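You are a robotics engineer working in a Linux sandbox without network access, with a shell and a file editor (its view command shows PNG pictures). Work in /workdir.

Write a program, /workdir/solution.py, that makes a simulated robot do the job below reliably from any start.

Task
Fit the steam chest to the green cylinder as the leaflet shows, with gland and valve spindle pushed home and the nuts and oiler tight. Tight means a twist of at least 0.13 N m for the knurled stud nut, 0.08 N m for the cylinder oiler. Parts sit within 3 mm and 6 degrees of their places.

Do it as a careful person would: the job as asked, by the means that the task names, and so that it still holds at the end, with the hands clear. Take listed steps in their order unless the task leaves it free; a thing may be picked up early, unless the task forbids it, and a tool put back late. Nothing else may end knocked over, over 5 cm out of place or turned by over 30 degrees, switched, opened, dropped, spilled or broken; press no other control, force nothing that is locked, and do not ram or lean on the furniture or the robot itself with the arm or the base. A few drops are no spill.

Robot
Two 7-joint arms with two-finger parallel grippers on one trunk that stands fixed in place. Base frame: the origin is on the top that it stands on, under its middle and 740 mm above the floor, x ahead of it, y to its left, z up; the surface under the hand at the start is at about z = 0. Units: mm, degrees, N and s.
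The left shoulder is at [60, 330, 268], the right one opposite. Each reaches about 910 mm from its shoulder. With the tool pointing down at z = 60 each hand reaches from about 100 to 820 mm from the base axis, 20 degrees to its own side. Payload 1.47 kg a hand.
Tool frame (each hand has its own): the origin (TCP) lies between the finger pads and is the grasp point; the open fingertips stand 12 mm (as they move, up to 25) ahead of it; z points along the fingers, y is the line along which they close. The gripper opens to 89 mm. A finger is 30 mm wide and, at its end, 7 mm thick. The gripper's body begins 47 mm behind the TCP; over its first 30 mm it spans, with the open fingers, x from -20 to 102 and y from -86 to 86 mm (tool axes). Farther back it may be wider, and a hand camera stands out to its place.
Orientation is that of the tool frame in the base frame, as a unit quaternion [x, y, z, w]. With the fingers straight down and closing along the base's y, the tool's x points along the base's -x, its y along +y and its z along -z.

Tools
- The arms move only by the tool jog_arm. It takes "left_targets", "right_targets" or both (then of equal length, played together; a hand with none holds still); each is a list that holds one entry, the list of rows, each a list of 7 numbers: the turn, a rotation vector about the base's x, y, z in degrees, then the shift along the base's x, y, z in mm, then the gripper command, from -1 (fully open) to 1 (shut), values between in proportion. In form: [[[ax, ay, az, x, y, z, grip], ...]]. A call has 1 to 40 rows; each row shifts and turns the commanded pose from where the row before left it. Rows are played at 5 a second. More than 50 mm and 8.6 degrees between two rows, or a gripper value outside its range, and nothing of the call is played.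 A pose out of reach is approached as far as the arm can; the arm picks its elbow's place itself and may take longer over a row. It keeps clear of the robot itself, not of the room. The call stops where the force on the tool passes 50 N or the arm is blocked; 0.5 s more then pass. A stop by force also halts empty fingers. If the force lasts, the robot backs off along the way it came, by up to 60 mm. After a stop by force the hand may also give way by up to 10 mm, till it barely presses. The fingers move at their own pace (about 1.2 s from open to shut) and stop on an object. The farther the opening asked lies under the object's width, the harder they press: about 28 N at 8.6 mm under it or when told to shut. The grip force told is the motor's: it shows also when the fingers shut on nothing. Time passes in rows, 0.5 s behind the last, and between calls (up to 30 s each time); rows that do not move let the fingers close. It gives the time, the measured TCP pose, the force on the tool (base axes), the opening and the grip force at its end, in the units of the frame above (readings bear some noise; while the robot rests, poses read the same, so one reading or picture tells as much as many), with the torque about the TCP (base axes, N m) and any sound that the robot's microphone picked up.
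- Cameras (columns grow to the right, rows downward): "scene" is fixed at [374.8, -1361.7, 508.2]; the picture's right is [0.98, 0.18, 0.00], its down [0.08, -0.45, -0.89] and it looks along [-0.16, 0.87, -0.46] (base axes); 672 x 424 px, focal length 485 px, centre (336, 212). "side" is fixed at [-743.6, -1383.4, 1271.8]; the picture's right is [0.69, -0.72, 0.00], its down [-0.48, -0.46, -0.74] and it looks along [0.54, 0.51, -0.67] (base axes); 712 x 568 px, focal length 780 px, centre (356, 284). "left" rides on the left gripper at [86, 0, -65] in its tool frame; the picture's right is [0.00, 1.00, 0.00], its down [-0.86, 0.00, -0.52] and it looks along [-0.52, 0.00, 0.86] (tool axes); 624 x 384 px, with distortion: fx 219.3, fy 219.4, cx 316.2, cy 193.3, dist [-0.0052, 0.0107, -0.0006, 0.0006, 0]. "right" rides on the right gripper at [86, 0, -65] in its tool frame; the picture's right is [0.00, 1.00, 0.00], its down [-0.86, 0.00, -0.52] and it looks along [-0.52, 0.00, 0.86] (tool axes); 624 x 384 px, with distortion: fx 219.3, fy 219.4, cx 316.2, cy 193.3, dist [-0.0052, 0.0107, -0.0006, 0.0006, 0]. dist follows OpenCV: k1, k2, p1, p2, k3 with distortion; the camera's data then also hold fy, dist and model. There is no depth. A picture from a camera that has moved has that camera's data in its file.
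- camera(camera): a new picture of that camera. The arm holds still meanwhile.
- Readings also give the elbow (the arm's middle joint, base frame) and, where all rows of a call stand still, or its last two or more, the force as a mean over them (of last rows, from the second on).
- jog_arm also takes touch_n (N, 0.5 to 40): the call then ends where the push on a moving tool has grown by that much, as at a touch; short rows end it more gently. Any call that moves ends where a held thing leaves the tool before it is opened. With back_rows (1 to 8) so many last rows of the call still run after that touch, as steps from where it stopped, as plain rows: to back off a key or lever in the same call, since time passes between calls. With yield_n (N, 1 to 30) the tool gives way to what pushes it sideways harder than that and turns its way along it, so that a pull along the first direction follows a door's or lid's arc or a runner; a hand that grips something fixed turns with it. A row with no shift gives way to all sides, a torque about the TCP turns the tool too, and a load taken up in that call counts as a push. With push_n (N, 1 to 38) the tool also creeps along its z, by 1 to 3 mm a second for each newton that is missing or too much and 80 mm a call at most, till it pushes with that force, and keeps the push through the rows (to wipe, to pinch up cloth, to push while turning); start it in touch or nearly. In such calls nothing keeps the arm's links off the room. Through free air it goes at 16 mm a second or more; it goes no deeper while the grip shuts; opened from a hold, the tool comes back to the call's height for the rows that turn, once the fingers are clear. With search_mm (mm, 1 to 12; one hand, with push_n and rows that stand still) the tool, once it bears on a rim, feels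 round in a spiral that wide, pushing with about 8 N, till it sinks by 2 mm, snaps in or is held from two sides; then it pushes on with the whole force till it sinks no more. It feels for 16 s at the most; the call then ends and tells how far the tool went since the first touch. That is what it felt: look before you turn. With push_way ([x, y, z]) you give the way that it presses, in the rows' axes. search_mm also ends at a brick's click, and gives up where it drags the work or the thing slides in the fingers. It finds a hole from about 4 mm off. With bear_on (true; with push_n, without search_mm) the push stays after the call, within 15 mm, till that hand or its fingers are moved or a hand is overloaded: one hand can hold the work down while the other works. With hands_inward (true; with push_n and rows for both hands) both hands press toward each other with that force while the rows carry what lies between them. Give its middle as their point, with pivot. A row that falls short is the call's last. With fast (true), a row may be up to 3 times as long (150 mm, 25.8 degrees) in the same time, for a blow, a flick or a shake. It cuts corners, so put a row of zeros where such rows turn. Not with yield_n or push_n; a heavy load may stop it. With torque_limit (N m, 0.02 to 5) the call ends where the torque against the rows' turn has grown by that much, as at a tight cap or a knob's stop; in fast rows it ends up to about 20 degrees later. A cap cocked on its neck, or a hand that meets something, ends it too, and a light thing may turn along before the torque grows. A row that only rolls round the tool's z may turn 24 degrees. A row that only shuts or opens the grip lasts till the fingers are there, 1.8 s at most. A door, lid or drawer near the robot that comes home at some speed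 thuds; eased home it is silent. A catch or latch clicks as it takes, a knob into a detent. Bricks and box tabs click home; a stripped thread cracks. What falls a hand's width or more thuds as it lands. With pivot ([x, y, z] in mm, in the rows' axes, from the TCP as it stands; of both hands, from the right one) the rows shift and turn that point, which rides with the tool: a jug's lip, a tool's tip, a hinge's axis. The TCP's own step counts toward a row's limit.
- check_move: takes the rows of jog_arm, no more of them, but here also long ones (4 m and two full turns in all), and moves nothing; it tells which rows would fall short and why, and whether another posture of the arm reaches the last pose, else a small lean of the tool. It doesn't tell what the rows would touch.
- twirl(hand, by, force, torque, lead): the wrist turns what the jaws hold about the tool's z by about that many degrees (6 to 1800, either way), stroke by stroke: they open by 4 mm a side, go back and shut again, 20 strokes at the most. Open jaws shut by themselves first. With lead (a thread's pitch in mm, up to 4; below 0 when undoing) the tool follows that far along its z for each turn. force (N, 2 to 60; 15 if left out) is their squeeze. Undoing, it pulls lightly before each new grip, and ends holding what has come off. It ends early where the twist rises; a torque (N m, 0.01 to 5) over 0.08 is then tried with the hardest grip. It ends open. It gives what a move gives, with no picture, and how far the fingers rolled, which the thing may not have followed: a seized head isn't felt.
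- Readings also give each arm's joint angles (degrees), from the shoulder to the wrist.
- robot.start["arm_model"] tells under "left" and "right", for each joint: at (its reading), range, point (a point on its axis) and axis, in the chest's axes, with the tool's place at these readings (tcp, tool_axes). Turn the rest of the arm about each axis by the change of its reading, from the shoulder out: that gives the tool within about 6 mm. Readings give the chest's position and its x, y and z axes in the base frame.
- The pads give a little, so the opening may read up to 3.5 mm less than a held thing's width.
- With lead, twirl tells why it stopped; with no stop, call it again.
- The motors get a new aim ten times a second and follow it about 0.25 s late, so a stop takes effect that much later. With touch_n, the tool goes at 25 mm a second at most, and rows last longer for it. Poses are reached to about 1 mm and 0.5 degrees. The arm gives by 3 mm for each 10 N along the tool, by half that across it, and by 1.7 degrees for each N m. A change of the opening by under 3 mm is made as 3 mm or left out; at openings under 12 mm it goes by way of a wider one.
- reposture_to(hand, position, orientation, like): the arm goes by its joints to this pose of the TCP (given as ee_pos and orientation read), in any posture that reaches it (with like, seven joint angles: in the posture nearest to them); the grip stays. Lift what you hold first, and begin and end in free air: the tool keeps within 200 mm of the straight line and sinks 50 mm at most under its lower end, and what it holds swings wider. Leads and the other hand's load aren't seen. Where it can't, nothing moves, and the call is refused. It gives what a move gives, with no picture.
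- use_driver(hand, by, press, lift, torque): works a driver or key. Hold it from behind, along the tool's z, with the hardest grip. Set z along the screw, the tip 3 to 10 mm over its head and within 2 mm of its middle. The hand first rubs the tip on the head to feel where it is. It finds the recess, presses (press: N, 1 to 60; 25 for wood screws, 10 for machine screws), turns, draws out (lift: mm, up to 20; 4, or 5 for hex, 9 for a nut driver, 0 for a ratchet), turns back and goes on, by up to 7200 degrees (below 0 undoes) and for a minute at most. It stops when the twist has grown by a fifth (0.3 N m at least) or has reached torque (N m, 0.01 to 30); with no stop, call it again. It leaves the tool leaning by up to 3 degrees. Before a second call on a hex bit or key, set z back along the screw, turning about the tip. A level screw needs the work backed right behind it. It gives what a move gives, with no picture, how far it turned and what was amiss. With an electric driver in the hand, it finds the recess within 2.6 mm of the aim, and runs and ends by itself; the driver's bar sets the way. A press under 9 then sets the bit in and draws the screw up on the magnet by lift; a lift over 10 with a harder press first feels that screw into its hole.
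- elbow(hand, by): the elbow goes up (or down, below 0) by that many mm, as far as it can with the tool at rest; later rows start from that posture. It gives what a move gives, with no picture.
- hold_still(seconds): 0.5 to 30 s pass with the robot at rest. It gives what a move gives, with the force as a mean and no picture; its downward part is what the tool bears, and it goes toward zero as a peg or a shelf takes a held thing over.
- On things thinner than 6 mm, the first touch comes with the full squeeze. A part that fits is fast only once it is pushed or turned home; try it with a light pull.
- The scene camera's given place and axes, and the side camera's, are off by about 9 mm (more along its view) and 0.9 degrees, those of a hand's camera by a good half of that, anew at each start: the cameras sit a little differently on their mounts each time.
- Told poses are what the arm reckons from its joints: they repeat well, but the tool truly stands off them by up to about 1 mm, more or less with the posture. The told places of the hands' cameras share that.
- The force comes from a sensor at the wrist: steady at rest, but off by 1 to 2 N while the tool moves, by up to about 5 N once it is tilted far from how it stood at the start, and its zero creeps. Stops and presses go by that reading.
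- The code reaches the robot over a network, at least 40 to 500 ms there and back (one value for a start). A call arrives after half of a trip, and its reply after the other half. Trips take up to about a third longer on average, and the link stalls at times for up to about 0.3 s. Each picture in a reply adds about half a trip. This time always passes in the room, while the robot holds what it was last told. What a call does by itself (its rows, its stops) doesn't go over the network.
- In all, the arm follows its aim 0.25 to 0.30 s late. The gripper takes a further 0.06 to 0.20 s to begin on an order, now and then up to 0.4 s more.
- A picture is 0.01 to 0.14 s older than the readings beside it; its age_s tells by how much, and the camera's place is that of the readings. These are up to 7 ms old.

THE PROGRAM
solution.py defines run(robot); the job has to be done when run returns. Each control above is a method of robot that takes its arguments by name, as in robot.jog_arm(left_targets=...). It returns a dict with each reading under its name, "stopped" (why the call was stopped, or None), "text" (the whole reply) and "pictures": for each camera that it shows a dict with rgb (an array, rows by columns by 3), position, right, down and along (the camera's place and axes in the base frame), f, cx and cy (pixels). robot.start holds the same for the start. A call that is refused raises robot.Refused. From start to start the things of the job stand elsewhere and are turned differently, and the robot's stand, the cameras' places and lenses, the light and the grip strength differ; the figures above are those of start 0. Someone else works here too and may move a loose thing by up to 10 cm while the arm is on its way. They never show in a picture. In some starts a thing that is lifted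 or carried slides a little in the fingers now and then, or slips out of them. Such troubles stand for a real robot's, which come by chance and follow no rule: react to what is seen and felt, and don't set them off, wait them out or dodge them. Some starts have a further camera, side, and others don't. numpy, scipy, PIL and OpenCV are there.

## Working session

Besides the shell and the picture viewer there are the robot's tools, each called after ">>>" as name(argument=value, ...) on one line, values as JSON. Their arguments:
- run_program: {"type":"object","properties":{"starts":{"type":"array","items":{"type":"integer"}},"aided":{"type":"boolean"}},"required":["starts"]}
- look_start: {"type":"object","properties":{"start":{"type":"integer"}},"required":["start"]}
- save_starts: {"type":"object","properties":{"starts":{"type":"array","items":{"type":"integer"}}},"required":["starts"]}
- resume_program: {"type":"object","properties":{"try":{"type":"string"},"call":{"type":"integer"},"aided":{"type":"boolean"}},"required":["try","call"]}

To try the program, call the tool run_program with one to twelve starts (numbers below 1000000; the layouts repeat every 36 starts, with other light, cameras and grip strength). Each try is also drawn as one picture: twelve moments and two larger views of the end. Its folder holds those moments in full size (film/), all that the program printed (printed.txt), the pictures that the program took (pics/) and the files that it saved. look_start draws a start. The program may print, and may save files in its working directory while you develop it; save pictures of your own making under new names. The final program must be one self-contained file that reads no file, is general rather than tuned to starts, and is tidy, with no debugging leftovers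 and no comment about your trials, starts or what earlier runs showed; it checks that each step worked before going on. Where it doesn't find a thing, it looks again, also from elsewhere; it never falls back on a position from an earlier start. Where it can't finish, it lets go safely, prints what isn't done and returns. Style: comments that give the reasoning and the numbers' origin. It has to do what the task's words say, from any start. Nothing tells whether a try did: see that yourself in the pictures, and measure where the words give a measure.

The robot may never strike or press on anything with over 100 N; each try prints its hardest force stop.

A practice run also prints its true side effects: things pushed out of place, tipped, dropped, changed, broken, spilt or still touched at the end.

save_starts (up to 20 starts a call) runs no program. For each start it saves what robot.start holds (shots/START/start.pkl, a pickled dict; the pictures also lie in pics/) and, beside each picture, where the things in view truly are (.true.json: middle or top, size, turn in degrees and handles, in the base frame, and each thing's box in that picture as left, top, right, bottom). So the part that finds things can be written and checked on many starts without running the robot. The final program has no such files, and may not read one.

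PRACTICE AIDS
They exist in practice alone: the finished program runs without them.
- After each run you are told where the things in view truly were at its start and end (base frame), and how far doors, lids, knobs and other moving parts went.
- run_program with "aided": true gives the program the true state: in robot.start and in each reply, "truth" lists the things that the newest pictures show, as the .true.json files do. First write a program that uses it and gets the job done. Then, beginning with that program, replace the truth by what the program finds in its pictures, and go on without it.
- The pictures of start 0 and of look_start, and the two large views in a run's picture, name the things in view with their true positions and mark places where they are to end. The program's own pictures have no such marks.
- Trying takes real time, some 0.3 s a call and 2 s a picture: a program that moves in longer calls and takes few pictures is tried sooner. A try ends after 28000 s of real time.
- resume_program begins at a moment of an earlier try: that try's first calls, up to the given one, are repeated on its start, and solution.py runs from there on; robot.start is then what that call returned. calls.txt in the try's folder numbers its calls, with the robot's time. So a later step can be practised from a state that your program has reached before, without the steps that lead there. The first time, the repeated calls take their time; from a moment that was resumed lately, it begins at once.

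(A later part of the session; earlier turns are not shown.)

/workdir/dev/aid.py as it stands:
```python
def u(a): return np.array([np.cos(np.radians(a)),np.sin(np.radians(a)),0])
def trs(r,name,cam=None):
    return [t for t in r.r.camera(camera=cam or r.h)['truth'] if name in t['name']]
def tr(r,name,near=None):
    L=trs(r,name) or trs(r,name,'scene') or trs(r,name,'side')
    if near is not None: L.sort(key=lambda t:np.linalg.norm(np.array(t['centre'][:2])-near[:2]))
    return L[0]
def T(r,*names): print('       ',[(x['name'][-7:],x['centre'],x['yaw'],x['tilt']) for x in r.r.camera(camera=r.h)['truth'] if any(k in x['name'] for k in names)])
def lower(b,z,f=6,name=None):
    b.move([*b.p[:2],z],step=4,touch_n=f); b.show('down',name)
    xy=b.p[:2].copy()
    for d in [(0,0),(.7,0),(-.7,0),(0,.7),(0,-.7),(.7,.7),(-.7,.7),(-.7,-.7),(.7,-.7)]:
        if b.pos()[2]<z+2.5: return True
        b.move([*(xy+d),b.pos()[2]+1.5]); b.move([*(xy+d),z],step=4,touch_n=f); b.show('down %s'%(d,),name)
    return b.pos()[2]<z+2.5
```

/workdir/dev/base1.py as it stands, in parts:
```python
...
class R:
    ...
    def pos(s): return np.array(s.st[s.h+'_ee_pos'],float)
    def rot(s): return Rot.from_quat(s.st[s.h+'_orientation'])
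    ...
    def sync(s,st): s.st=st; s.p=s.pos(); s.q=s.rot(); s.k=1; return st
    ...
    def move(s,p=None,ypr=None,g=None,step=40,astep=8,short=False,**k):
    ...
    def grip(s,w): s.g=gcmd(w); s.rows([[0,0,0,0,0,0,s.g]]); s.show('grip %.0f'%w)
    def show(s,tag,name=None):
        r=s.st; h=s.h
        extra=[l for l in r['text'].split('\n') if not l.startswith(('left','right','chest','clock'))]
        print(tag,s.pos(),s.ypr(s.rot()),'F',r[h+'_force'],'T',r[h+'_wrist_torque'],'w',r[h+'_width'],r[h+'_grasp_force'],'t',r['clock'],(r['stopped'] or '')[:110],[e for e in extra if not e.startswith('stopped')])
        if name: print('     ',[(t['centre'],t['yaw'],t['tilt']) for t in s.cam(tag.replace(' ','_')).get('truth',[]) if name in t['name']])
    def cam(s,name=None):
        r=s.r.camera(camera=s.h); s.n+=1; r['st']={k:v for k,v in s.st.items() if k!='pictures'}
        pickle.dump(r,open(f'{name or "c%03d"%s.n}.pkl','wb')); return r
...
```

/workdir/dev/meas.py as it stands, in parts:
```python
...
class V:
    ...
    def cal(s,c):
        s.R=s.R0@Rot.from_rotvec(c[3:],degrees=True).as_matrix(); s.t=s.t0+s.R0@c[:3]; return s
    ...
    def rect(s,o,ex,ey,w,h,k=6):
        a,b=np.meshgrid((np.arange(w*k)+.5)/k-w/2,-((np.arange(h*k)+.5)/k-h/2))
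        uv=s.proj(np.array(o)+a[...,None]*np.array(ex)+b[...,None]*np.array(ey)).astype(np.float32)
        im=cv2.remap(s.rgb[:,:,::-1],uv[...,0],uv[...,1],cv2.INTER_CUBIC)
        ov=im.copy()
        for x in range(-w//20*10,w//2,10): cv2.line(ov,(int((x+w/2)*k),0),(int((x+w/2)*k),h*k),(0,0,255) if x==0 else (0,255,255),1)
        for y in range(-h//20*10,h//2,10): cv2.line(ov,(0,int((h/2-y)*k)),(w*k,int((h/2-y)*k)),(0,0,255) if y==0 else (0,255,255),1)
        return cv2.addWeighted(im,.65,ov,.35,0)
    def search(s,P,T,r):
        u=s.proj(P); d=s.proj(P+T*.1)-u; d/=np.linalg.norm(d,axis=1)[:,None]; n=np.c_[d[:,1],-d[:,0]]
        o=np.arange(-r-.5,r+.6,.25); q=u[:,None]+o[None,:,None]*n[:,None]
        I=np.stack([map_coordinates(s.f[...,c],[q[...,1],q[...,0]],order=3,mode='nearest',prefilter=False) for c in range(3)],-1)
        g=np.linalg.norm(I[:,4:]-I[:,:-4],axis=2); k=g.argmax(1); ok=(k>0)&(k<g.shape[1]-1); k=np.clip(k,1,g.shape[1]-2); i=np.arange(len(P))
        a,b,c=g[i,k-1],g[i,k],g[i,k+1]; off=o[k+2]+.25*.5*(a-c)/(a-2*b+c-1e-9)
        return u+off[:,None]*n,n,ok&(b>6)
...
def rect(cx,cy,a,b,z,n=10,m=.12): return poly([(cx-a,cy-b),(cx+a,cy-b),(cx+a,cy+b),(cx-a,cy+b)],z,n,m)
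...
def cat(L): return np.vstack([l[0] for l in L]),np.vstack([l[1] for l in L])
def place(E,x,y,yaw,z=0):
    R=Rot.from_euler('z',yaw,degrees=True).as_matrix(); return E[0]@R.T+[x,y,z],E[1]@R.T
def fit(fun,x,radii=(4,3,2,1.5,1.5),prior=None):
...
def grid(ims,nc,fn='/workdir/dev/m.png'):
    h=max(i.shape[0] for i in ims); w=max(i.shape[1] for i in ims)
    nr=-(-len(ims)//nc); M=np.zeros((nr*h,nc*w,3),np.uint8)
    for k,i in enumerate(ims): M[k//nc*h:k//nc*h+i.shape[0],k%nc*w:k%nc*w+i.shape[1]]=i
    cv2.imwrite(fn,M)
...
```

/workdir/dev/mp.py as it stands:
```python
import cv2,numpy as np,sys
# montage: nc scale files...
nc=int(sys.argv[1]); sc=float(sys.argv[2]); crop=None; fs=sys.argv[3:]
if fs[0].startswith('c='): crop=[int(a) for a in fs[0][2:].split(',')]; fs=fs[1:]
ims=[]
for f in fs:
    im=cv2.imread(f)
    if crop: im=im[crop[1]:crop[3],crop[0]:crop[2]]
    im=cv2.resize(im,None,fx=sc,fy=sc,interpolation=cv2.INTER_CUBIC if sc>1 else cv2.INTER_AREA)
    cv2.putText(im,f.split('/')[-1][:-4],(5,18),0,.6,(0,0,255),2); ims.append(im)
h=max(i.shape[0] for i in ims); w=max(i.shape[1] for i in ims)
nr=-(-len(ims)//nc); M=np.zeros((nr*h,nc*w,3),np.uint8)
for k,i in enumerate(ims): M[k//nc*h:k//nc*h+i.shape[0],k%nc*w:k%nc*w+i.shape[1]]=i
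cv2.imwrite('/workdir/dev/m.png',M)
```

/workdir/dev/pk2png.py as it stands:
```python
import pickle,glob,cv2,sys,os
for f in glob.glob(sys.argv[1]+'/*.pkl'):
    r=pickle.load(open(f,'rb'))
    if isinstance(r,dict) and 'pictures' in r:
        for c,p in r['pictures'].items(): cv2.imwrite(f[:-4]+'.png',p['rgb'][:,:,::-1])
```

View /workdir/dev/m.png

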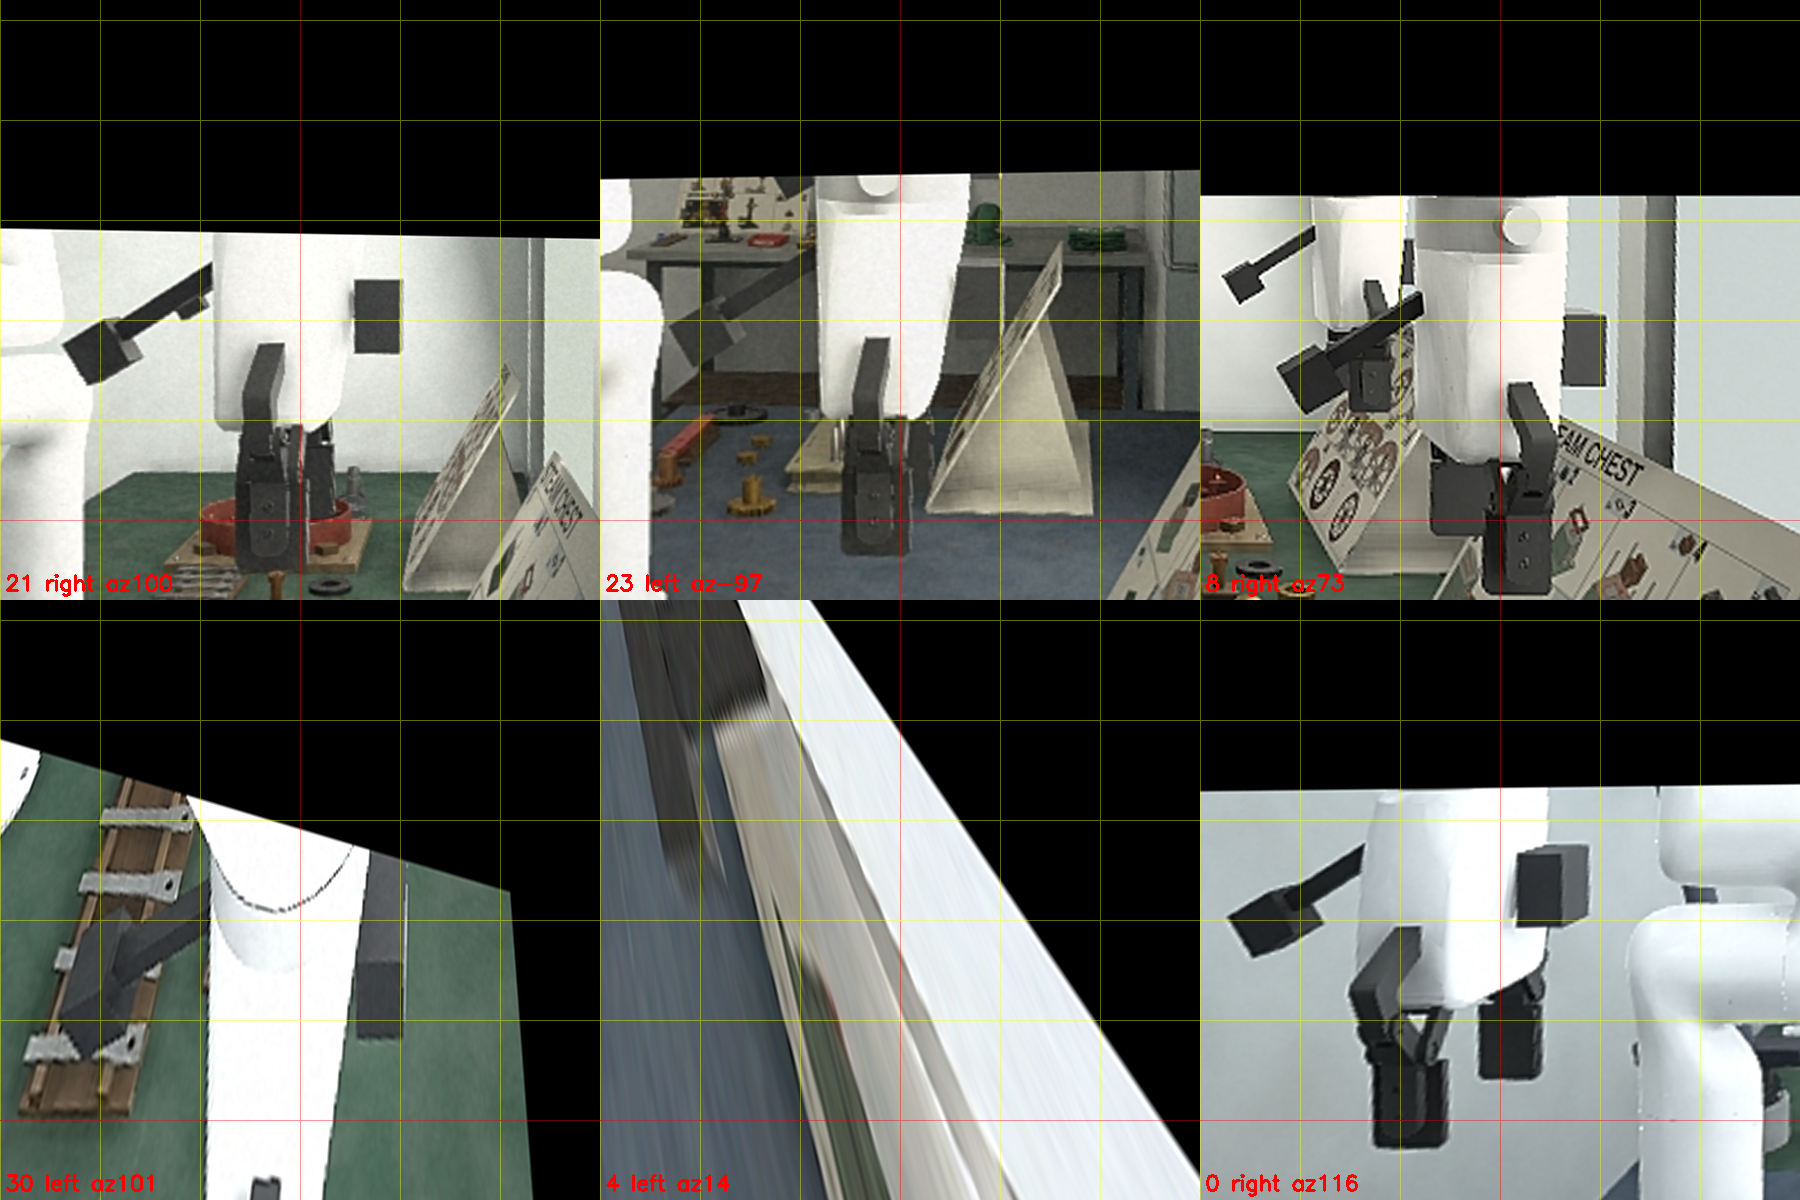

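```bash
cd /workdir; cat > dev/t32.py <<'E'
def run(robot):
    L=R(robot,'left'); Rr=R(robot,'right')
    Rr.move([330,-60,260],(90,0))
    L.move([330,200,300],(90,0)); L.move([330,170,300],(90,0))
    L.move([330,200,290],(270,0)); L.show('L')
    L.move([330,160,300],(270,-55)); L.show('L')
    try:
        L.move([330,260,300],(90,0)); L.move([330,160,270],(90,0))
    except Exception as e: print(e)
    L.move([330,260,330],(270,0)); L.move([330,140,230],(270,40)); L.show('L')
    for yaw in (90,180):
      Rr.move([330,-60,230],(yaw,0))
      for w in (89,60,26):
        Rr.grip(w); L.sync(Rr.st); r=L.cam('hand%d_%d'%(yaw,w)); Rr.show('R')
    L.move([330,400,330],(270,0))
    # landing errors
    Rr.move([296,15,200],(90,0)); p=Rr.pos(); q=Rr.rot(); rng=np.random.default_rng(0)
    cmd=p.copy()
    for k in range(40):
        d=rng.normal(size=3)*[.3,1,3,10,30][k%5]; d=np.clip(d,-28,28)
        if k%5==4: d=np.clip(p-cmd,-28,28)
        a=Rr.pos(); st=robot.jog_arm(right_targets=[[[0,0,0,*map(float,d),Rr.g]]]); Rr.sync(st); cmd=cmd+d
        print(k,d,'step err',Rr.pos()-a-d,'abs err',Rr.pos()-cmd,(Rr.rot()*q.inv()).as_rotvec(degrees=True),st['clock'])
    for rows in ([[0,0,0,0,0,-20,0]],[[0,0,0,0,0,-20,0],[0,0,0,-200,-250,-100,0],[0,0,0,100,0,0,0]],[[0,0,0,700,0,0,0]],[[0,0,300,0,0,0,0]],[[0,0,-100,0,0,0,0]],[[0,0,0,-260,0,-100,0]],[[0,0,0,0,0,-200,0]]):
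        r=robot.check_move(right_targets=[rows]); print(rows,[k for k in r if k not in ('text',)],r['text'])
E
cat dev/base1.py dev/aid.py dev/t32.py > solution.py
```

```text
(no output)
```

>>> run_program(starts=[5], aided=true)

```text
start 5: the program ran to its end; ended at 106 s after 72 calls; force stops 0; side effects: none; picture: runs/032_start5/film.png
truly, at the start (base frame, mm): copper gasket middle [208.0, 308.0, 21.0], turned -84.0 degrees; steam chest middle [375.0, 160.0, 13.0], turned -134.0 degrees; slide valve middle [186.0, 191.0, 11.0], turned 128.0 degrees; brass gland middle [337.0, -248.0, 10.0], turned 81.0 degrees; valve spindle middle [280.0, -324.0, 25.0], turned -91.0 degrees; copper gasket middle [303.0, 318.0, 21.0], turned -84.0 degrees; chest cover middle [332.0, -135.0, 13.0], turned -175.0 degrees; cylinder oiler middle [440.0, -246.0, 12.0], turned 30.0 degrees; knurled stud nut middle [471.0, -3.0, 6.0], turned 140.0 degrees; knurled stud nut middle [140.0, 20.0, 6.0], turned 61.0 degrees; knurled stud nut middle [409.0, 60.0, 6.0], turned -169.0 degrees; knurled stud nut middle [244.0, -230.0, 6.0], turned -122.0 degrees; green cylinder middle [296.0, -4.0, 65.0], turned -90.0 degrees; leaflet middle [610.0, 1.0, 133.0], turned -90.0 degrees; spindle rest middle [280.0, -327.0, 14.0], turned -91.0 degrees; gasket rack middle [255.0, 313.0, 10.0], turned -84.0 degrees
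truly, at the end (base frame, mm): copper gasket middle [208.0, 308.0, 21.0], turned -84.0 degrees; steam chest middle [375.0, 160.0, 13.0], turned -134.0 degrees; slide valve middle [186.0, 191.0, 11.0], turned 128.0 degrees; brass gland middle [337.0, -248.0, 10.0], turned 81.0 degrees; valve spindle middle [280.0, -324.0, 25.0], turned -91.0 degrees; copper gasket middle [303.0, 318.0, 21.0], turned -84.0 degrees; chest cover middle [332.0, -135.0, 13.0], turned -175.0 degrees; cylinder oiler middle [440.0, -246.0, 12.0], turned 30.0 degrees; knurled stud nut middle [471.0, -3.0, 6.0], turned 140.0 degrees; knurled stud nut middle [140.0, 20.0, 6.0], turned 61.0 degrees; knurled stud nut middle [409.0, 60.0, 6.0], turned -169.0 degrees; knurled stud nut middle [244.0, -230.0, 6.0], turned -122.0 degrees; green cylinder middle [296.0, -4.0, 65.0], turned -90.0 degrees; leaflet middle [610.0, 1.0, 133.0], turned -90.0 degrees; domed hub cap middle [381.0, 505.0, 12.0], turned -90.0 degrees; steel spoke middle [256.0, 525.0, 22.0], turned 1.0 degrees
2 -6.98 -3.01] step err [ 0.98 -0.72  0.81] abs err [ 0.1 -1.1  0.1] [0.   0.   0.24] 91.7
30 [-0.09  0.47 -0.13] step err [-0.21 -0.47  0.03] abs err [-0.11 -1.57  0.13] [0.   0.   0.24] 92.8
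31 [-0.74  0.25  1.03] step err [-0.16  0.45  0.17] abs err [-0.28 -1.12  0.3 ] [0.   0.   0.24] 93.9
32 [ 0.48 -1.76 -4.02] step err [ 0.42  0.36 -0.38] abs err [ 0.14 -0.77 -0.08] [0.   0.   0.24] 95.0
33 [-14.02   5.03   9.9 ] step err [-0.18 -0.23  0.  ] abs err [-0.05 -0.99 -0.08] [0.   0.   0.08] 96.1
34 [14.35 -3.99 -6.78] step err [0.35 0.29 0.38] abs err [ 0.3 -0.7  0.3] [0.   0.   0.24] 97.3
35 [-0.38 -0.21  0.19] step err [-0.92  0.21 -0.39] abs err [-0.62 -0.49 -0.09] [0.   0.   0.24] 98.4
36 [-2.25  0.39 -0.58] step err [ 0.15  0.01 -0.52] abs err [-0.47 -0.47 -0.6 ] [0.   0.   0.24] 99.6
37 [ 0.33 -0.23  0.61] step err [ 0.07 -0.07  0.69] abs err [-0.39 -0.55  0.09] [0.   0.   0.24] 100.6
38 [ 6.94 -7.58 14.21] step err [-0.74 -0.52  0.09] abs err [-1.14 -1.06  0.18] [ 0.08 -0.08  0.24] 101.8
39 [ -4.64   7.64 -14.42] step err [ 0.14  0.46 -0.68] abs err [-1.  -0.6 -0.5] [0.   0.   0.24] 102.9
[[0, 0, 0, 0, 0, -20, 0]] ['stopped', 'every row is in reach', 'truth', 'pictures'] every row is in reach
[[0, 0, 0, 0, 0, -20, 0], [0, 0, 0, -200, -250, -100, 0], [0, 0, 0, 100, 0, 0, 0]] ['stopped', 'right hand would fall short', 'truth', 'pictures'] right hand would fall short: row 2, 3 (row 2: the arm would meet the robot's body; short by 79.0 mm and 0.0 degrees; another posture of the arm reaches the last pose)
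[[0, 0, 0, 700, 0, 0, 0]] ['stopped', 'right hand would fall short', 'truth', 'pictures'] right hand would fall short: row 1 (row 1: the arm is stretched; short by 327.0 mm and 0.0 degrees; no clear posture reaches the last pose from here)
[[0, 0, 300, 0, 0, 0, 0]] ['stopped', 'every row is in reach', 'truth', 'pictures'] every row is in reach
[[0, 0, -100, 0, 0, 0, 0]] ['stopped', 'right hand would fall short', 'truth', 'pictures'] right hand would fall short: row 1 (row 1: the arm would meet the robot's body; short by 0.0 mm and 26.0 degrees; another posture of the arm reaches the last pose)
[[0, 0, 0, -260, 0, -100, 0]] ['stopped', 'right hand would fall short', 'truth', 'pictures'] right hand would fall short: row 1 (row 1: the arm would meet the robot's body; short by 33.0 mm and 0.0 degrees; no clear posture reaches the last pose from here)
[[0, 0, 0, 0, 0, -200, 0]] ['stopped', 'every row is in reach', 'truth', 'pictures'] every row is in reach
```

```bash
cd /workdir; cut -c1-170 runs/032_start5/printed.txt | head -60; python dev/pk2png.py runs/032_start5 2>&1 | tail -1; ls runs/032_start5
```

```text
L [330.7 200.  290.8] [-90.32  -0.08   0.08] F [-0.2, -0.2, 0.2] T [0.04, -0.03, 0.01] w 88.7 0.1 t 17.7  []
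L [329.7 173.3 296.8] [-90.06 -36.77  -0.19] F [-2.9, 1.2, 2.9] T [-0.42, -0.35, -0.25] w 88.7 0.1 t 19.8  []
L [329.6 139.6 230.8] [-90.03  39.66  -0.16] F [2.6, -0.6, -4.1] T [-0.31, 0.29, -0.24] w 88.7 0.1 t 35.6  []
grip 89 [330.1 -60.6 230.1] [90.    0.16 -0.16] F [0.0, 0.1, -0.4] T [-0.01, 0.0, 0.01] w 88.7 0.0 t 37.8  []
R [330.1 -60.6 230.1] [90.    0.16 -0.16] F [0.0, 0.1, -0.4] T [-0.01, 0.0, 0.01] w 88.7 0.0 t 37.8  []
grip 60 [330.1 -60.6 230.1] [90.    0.16 -0.16] F [0.0, 0.0, -0.3] T [0.0, -0.01, 0.0] w 60.0 0.0 t 40.1  []
R [330.1 -60.6 230.1] [90.    0.16 -0.16] F [0.0, 0.0, -0.3] T [0.0, -0.01, 0.0] w 60.0 0.0 t 40.1  []
grip 26 [330.1 -60.6 230. ] [90.    0.16 -0.16] F [0.0, 0.1, -0.4] T [-0.01, 0.0, 0.0] w 26.0 0.0 t 42.3  []
R [330.1 -60.6 230. ] [90.    0.16 -0.16] F [0.0, 0.1, -0.4] T [-0.01, 0.0, 0.0] w 26.0 0.0 t 42.3  []
grip 89 [330.  -60.3 229.7] [-179.66    0.11   -0.23] F [0.0, 0.0, -0.2] T [-0.01, -0.01, 0.0] w 88.7 0.2 t 48.0  []
R [330.  -60.3 229.7] [-179.66    0.11   -0.23] F [0.0, 0.0, -0.2] T [-0.01, -0.01, 0.0] w 88.7 0.2 t 48.0  []
grip 60 [330.  -60.3 229.7] [-179.66    0.11   -0.23] F [-0.2, -0.1, -0.3] T [0.0, -0.04, 0.0] w 60.0 0.0 t 50.3  []
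R [330.  -60.3 229.7] [-179.66    0.11   -0.23] F [-0.2, -0.1, -0.3] T [0.0, -0.04, 0.0] w 60.0 0.0 t 50.3  []
grip 26 [330.  -60.3 229.7] [-179.66    0.11   -0.23] F [0.0, -0.1, -0.3] T [0.0, -0.02, 0.01] w 26.0 0.1 t 52.5  []
R [330.  -60.3 229.7] [-179.66    0.11   -0.23] F [0.0, -0.1, -0.3] T [0.0, -0.02, 0.01] w 26.0 0.1 t 52.5  []
0 [ 0.04 -0.04  0.19] step err [-0.14 -0.26 -0.29] abs err [-0.14 -0.26 -0.29] [0.   0.   0.24] 59.7
1 [ 0.1  -0.54  0.36] step err [-0.1   0.54 -0.36] abs err [-0.24  0.28 -0.65] [0.   0.   0.24] 60.8
2 [ 3.91  2.84 -2.11] step err [ 0.59 -0.74  0.01] abs err [ 0.35 -0.47 -0.64] [0.   0.   0.24] 62.0
3 [-12.65  -6.23   0.41] step err [-0.45  0.23  0.79] abs err [-0.1  -0.23  0.14] [ 0.08 -0.08  0.08] 63.1
4 [8.6  3.97 1.14] step err [-0.2  -0.77 -0.04] abs err [-0.3 -1.   0.1] [0.   0.   0.24] 64.1
5 [-0.22 -0.16 -0.09] step err [-0.08  0.06 -0.01] abs err [-0.38 -0.94  0.09] [0.   0.   0.24] 65.2
6 [ 0.41  1.04 -0.13] step err [-0.01  0.36  0.03] abs err [-0.39 -0.58  0.12] [0.   0.   0.24] 66.3
7 [ 4.1  -2.    1.05] step err [ 0.1   0.3  -0.05] abs err [-0.29 -0.28  0.07] [0.   0.   0.08] 67.4
8 [ 9.03  0.94 -7.43] step err [ 0.07 -0.64 -0.17] abs err [-0.23 -0.92 -0.1 ] [0.   0.   0.08] 68.6
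9 [-13.33   0.18   6.6 ] step err [ 0.03  0.12 -0.2 ] abs err [-0.2 -0.8 -0.3] [0.   0.   0.24] 69.7
10 [-0.3  -0.06 -0.05] step err [0.5  0.36 0.15] abs err [ 0.3  -0.44 -0.15] [0.   0.   0.24] 70.8
11 [0.54 0.21 0.36] step err [-0.54 -0.21 -0.36] abs err [-0.24 -0.65 -0.51] [0.   0.   0.24] 71.9
12 [-1.96 -0.39  2.35] step err [-0.34  0.39  0.85] abs err [-0.58 -0.26  0.34] [0.   0.   0.24] 73.0
13 [ 14.93 -12.59  15.14] step err [-0.13 -0.61  0.06] abs err [-0.71 -0.87  0.4 ] [0.08 0.08 0.24] 74.1
14 [-13.21  12.83 -17.8 ] step err [-0.19  0.07 -0.1 ] abs err [-0.9 -0.8  0.3] [0.   0.   0.24] 75.2
15 [-0.09  0.44  0.59] step err [ 0.89 -0.04 -0.89] abs err [-0.01 -0.84 -0.59] [0.   0.   0.24] 76.3
16 [1.8  1.32 0.36] step err [-0.4   0.38  0.54] abs err [-0.41 -0.45 -0.05] [0.   0.   0.24] 77.4
17 [-3.62 -0.01  1.97] step err [-0.18 -0.19  0.33] abs err [-0.58 -0.64  0.29] [0.   0.   0.24] 78.5
18 [-12.88   3.95   4.3 ] step err [ 0.28 -0.25 -0.9 ] abs err [-0.3  -0.89 -0.61] [0.   0.   0.08] 79.5
19 [14.8  -5.69 -7.21] step err [0.2  0.59 1.41] abs err [-0.1 -0.3  0.8] [0.   0.   0.24] 80.7
20 [-0.13 -0.35  0.52] step err [ 0.33 -0.05 -0.62] abs err [ 0.23 -0.35  0.18] [0.   0.   0.24] 81.8
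21 [-0.5   0.33 -0.26] step err [-0.8  -0.23 -0.04] abs err [-0.57 -0.58  0.14] [0.   0.   0.24] 82.9
22 [4.75 3.96 1.9 ] step err [ 0.85 -0.16 -0.7 ] abs err [ 0.28 -0.74 -0.56] [0.   0.   0.08] 84.0
23 [-22.04   0.52   6.84] step err [-0.96 -0.12  0.46] abs err [-0.69 -0.86 -0.1 ] [0.   0.   0.24] 85.1
24 [17.91 -4.46 -9.  ] step err [0.29 0.56 0.1 ] abs err [-0.4 -0.3  0. ] [0.   0.   0.24] 86.2
25 [-0.4  -0.2   0.28] step err [ 0.2  -0.7  -0.58] abs err [-0.2  -1.   -0.58] [0.   0.   0.24] 87.3
26 [0.05 2.   0.19] step err [-0.65  0.3   1.01] abs err [-0.85 -0.7   0.43] [0.   0.   0.24] 88.4
27 [-1.9  -1.13 -3.27] step err [ 0.5  -0.17 -0.33] abs err [-0.35 -0.87  0.1 ] [0.   0.   0.24] 89.5
28 [-12.78   6.3    5.81] step err [-0.52  0.5  -0.81] abs err [-0.88 -0.38 -0.71] [0.   0.   0.24] 90.6
29 [15.02 -6.98 -3.01] step err [ 0.98 -0.72  0.81] abs err [ 0.1 -1.1  0.1] [0.   0.   0.24] 91.7
30 [-0.09  0.47 -0.13] step err [-0.21 -0.47  0.03] abs err [-0.11 -1.57  0.13] [0.   0.   0.24] 92.8
31 [-0.74  0.25  1.03] step err [-0.16  0.45  0.17] abs err [-0.28 -1.12  0.3 ] [0.   0.   0.24] 93.9
32 [ 0.48 -1.76 -4.02] step err [ 0.42  0.36 -0.38] abs err [ 0.14 -0.77 -0.08] [0.   0.   0.24] 95.0
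33 [-14.02   5.03   9.9 ] step err [-0.18 -0.23  0.  ] abs err [-0.05 -0.99 -0.08] [0.   0.   0.08] 96.1
34 [14.35 -3.99 -6.78] step err [0.35 0.29 0.38] abs err [ 0.3 -0.7  0.3] [0.   0.   0.24] 97.3
35 [-0.38 -0.21  0.19] step err [-0.92  0.21 -0.39] abs err [-0.62 -0.49 -0.09] [0.   0.   0.24] 98.4
36 [-2.25  0.39 -0.58] step err [ 0.15  0.01 -0.52] abs err [-0.47 -0.47 -0.6 ] [0.   0.   0.24] 99.6
37 [ 0.33 -0.23  0.61] step err [ 0.07 -0.07  0.69] abs err [-0.39 -0.55  0.09] [0.   0.   0.24] 100.6
38 [ 6.94 -7.58 14.21] step err [-0.74 -0.52  0.09] abs err [-1.14 -1.06  0.18] [ 0.08 -0.08  0.24] 101.8
39 [ -4.64   7.64 -14.42] step err [ 0.14  0.46 -0.68] abs err [-1.  -0.6 -0.5] [0.   0.   0.24] 102.9
[[0, 0, 0, 0, 0, -20, 0]] ['stopped', 'every row is in reach', 'truth', 'pictures'] every row is in reach
[[0, 0, 0, 0, 0, -20, 0], [0, 0, 0, -200, -250, -100, 0], [0, 0, 0, 100, 0, 0, 0]] ['stopped', 'right hand would fall short', 'truth', 'pictures'] right hand would fall s
[[0, 0, 0, 700, 0, 0, 0]] ['stopped', 'right hand would fall short', 'truth', 'pictures'] right hand would fall short: row 1 (row 1: the arm is stretched; short by 327.0 
[[0, 0, 300, 0, 0, 0, 0]] ['stopped', 'every row is in reach', 'truth', 'pictures'] every row is in reach
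[[0, 0, -100, 0, 0, 0, 0]] ['stopped', 'right hand would fall short', 'truth', 'pictures'] right hand would fall short: row 1 (row 1: the arm would meet the robot's body;
calls.txt
film
film.png
hand180_26.pkl
hand180_26.png
hand180_60.pkl
hand180_60.png
hand180_89.pkl
hand180_89.png
hand90_26.pkl
hand90_26.png
hand90_60.pkl
hand90_60.png
hand90_89.pkl
hand90_89.png
pics
printed.txt
solution.py
```

```bash
cd /workdir; python dev/mp.py 3 1 runs/032_start5/hand*.png; cat > dev/t33.py <<'E'
def run(robot):
    Rr=R(robot,'right'); L=R(robot,'left'); L.move([330,400,330])
    Rr.move([296,15,200],(90,0)); Rr.move([296,0,160],(90,0)); p=Rr.pos(); q=Rr.rot(); rng=np.random.default_rng(1)
    cmd=p.copy(); out=[]
    for k in range(24):
        d=rng.normal(size=3)*[.3,1,3][k%3]
        st=robot.jog_arm(right_targets=[[[0,0,0,*map(float,d),Rr.g]]]); Rr.sync(st); cmd=cmd+d
        r=robot.camera(camera='right'); out.append((cmd.copy(),Rr.pos(),st['right_joint angles'],r['pictures']['right'],st['right_orientation']))
    pickle.dump(out,open('q.pkl','wb'))
E
cat dev/base1.py dev/aid.py dev/t33.py > solution.py
```

```text
(no output)
```

View /workdir/dev/m.png

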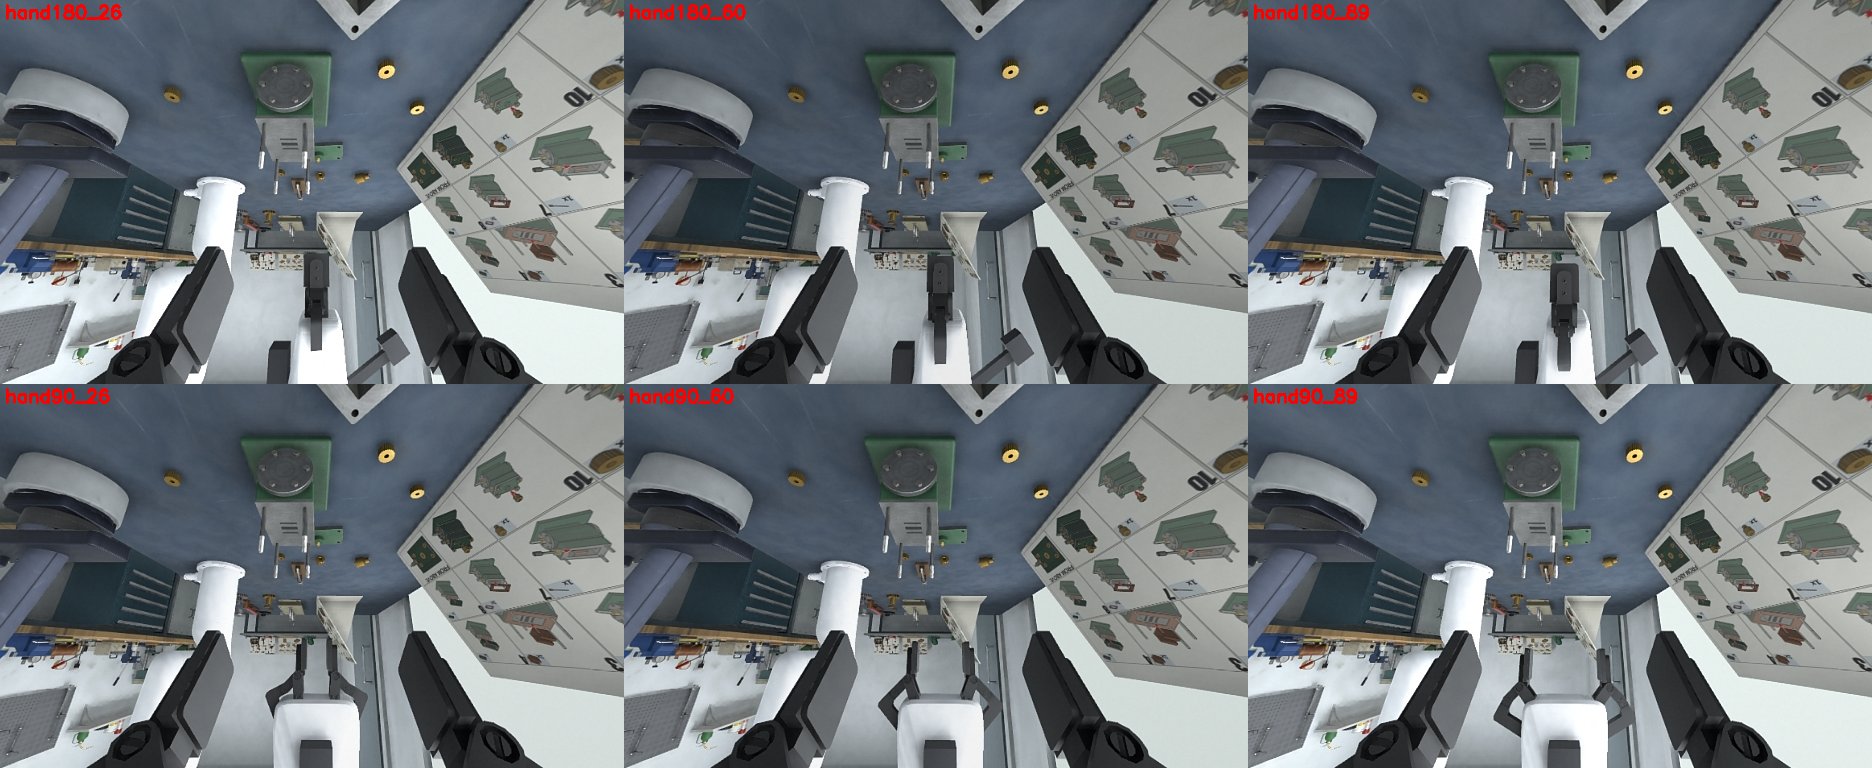

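>>> run_program(starts=[5], aided=true)

```text
start 5: the program ran to its end; ended at 51 s after 51 calls; force stops 0; side effects: none; picture: runs/033_start5/film.png
truly, at the start (base frame, mm): copper gasket middle [208.0, 308.0, 21.0], turned -84.0 degrees; steam chest middle [375.0, 160.0, 13.0], turned -134.0 degrees; slide valve middle [186.0, 191.0, 11.0], turned 128.0 degrees; brass gland middle [337.0, -248.0, 10.0], turned 81.0 degrees; valve spindle middle [280.0, -324.0, 25.0], turned -91.0 degrees; copper gasket middle [303.0, 318.0, 21.0], turned -84.0 degrees; chest cover middle [332.0, -135.0, 13.0], turned -175.0 degrees; cylinder oiler middle [440.0, -246.0, 12.0], turned 30.0 degrees; knurled stud nut middle [471.0, -3.0, 6.0], turned 140.0 degrees; knurled stud nut middle [140.0, 20.0, 6.0], turned 61.0 degrees; knurled stud nut middle [409.0, 60.0, 6.0], turned -169.0 degrees; knurled stud nut middle [244.0, -230.0, 6.0], turned -122.0 degrees; green cylinder middle [296.0, -4.0, 65.0], turned -90.0 degrees; leaflet middle [610.0, 1.0, 133.0], turned -90.0 degrees; spindle rest middle [280.0, -327.0, 14.0], turned -91.0 degrees; gasket rack middle [255.0, 313.0, 10.0], turned -84.0 degrees
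truly, at the end (base frame, mm): copper gasket middle [208.0, 308.0, 21.0], turned -84.0 degrees; steam chest middle [375.0, 160.0, 13.0], turned -134.0 degrees; slide valve middle [186.0, 191.0, 11.0], turned 128.0 degrees; brass gland middle [337.0, -248.0, 10.0], turned 81.0 degrees; valve spindle middle [280.0, -324.0, 25.0], turned -91.0 degrees; copper gasket middle [303.0, 318.0, 21.0], turned -84.0 degrees; chest cover middle [332.0, -135.0, 13.0], turned -175.0 degrees; cylinder oiler middle [440.0, -246.0, 12.0], turned 30.0 degrees; knurled stud nut middle [471.0, -3.0, 6.0], turned 140.0 degrees; knurled stud nut middle [140.0, 20.0, 6.0], turned 61.0 degrees; knurled stud nut middle [409.0, 60.0, 6.0], turned -169.0 degrees; knurled stud nut middle [244.0, -230.0, 6.0], turned -122.0 degrees; green cylinder middle [296.0, -4.0, 65.0], turned -90.0 degrees; leaflet middle [610.0, 1.0, 133.0], turned -90.0 degrees; domed hub cap middle [381.0, 505.0, 12.0], turned -90.0 degrees; steel spoke middle [256.0, 525.0, 22.0], turned 1.0 degrees
```

```bash
cd /workdir; cat > dev/m7.py <<'E'
from meas import *
def mk(p):
    v=V.__new__(V); v.p=p; v.R0=Rot.from_matrix(np.array([p['right'],p['down'],p['along']]).T).as_matrix(); v.t0=np.array(p['position']); v.rgb=p['rgb']; v.f=cv2.GaussianBlur(p['rgb'].astype(np.float32),(0,0),.6); v.cal(np.zeros(6)); return v
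ims=[]
for w in (26,60,89):
    v=mk(pickle.load(open(f'/workdir/runs/032_start5/hand90_{w}.pkl','rb'))['pictures']['left'])
    ims.append(v.rect([330,-60.6,260],[1,0,0],[0,0,1],200,160,3))
grid(ims,3)
Q=pickle.load(open('/workdir/runs/033_start5/q.pkl','rb'))
E=cat([rect(0,0,49,30,78),rect(0,0,3.2,10,78,4),rect(11,0,1.55,10,78,4),rect(-11,0,1.55,10,78,4)])
v0=mk(Q[0][3]); out=[]
import io,contextlib
x=None
def f(x): return [(v,*place(E,x[0],x[1],x[3],x[2]))]
v=v0; best=None
for dx in range(-9,10,3):
  for dy in range(-9,10,3):
    P,T=place(E,296+dx,15+dy,-90); u,n,ok=v.search(P,T,1.5); s=ok.sum()
    if best is None or s>best[0]: best=(s,dx,dy)
x0=fit(f,[296+best[1],15+best[2],0,-90]); print(x0)
for c,r,j,p,q in Q:
    v=mk(p); v.R0=v0.R0; v.t0=v0.t0+(c-Q[0][0]); v.cal(np.zeros(6))
    with contextlib.redirect_stdout(io.StringIO()): x=fit(f,x0,(2,1.5,1.5))
    out.append([*(x[:3]-x0[:3]),*(r-c),*(p['position']-c)])
o=np.array(out); o-=o.mean(0); print(o); print('true-cmd sd',o[:,:3].std(0),'true-read sd',(o[:,:3]+o[:,3:6]).std(0),'true-campos',(o[:,:3]+o[:,6:]).std(0))
E
cd dev; python m7.py
```

```text
med 0.09 84
[297.51  19.12 -10.36 -90.45]
[[ 0.15  0.1  -0.27 -0.28  0.13  0.22 -0.09 -0.1   0.29]
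 [-0.25 -0.29  0.27  0.32  0.43 -0.33  0.31  0.4  -0.16]
 [-0.03  0.37  0.2  -0.17 -0.42 -0.12 -0.18 -0.24 -0.25]
 [ 0.03  0.37  0.33 -0.15 -0.42 -0.38 -0.27 -0.25 -0.31]
 [ 0.3   0.12 -0.26 -0.32  0.04 -0.1  -0.43 -0.09 -0.13]
 [ 0.07  0.38  0.06 -0.01 -0.38 -0.43  0.07 -0.21 -0.15]
 [-0.11  0.26  0.17  0.12 -0.3  -0.23  0.31 -0.13 -0.16]
 [ 0.45  0.48 -0.12 -0.5  -0.3  -0.13 -0.62 -0.43 -0.06]
 [-0.16 -0.1   0.36  0.03 -0.23 -0.31  0.12  0.04 -0.34]
 [-0.34 -0.05  0.4   0.36 -0.19 -0.38  0.34 -0.02 -0.4 ]
 [-0.08  0.35 -0.29  0.14 -0.28 -0.1  -0.17 -0.11 -0.13]
 [-0.15  0.27 -0.17  0.01 -0.22  0.31  0.1  -0.55  0.28]
 [-0.19 -0.19 -0.02  0.17  0.17  0.16  0.15 -0.06  0.13]
 [ 0.1  -0.41  0.46 -0.04  0.2  -0.35 -0.16  0.37 -0.58]
 [ 0.28 -0.29  0.15 -0.33  0.03 -0.06 -0.24  0.1   0.11]
 [ 0.32 -0.33  0.01 -0.36  0.22  0.29 -0.27  0.09  0.26]
 [-0.27 -0.17  0.08  0.35  0.43  0.07  0.24  0.3   0.14]
 [ 0.22 -0.46 -0.41 -0.3   0.44  0.28  0.09  0.51  0.35]
 [ 0.47 -0.67 -0.19 -0.46  0.66 -0.1  -0.17  0.83  0.07]
 [-0.15  0.24 -0.17  0.16 -0.09  0.12  0.15 -0.32  0.19]
 [ 0.01 -0.15  0.18  0.2  -0.11  0.16 -0.01  0.06  0.03]
 [-0.38 -0.07 -0.19  0.53 -0.17  0.4   0.42 -0.    0.27]
 [-0.15  0.11 -0.53  0.3   0.27  0.55  0.08 -0.06  0.52]
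 [-0.13  0.15 -0.05  0.23  0.1   0.44  0.22 -0.13  0.01]]
true-cmd sd [0.24 0.31 0.26] true-read sd [0.1  0.19 0.21] true-campos [0.14 0.14 0.17]
```

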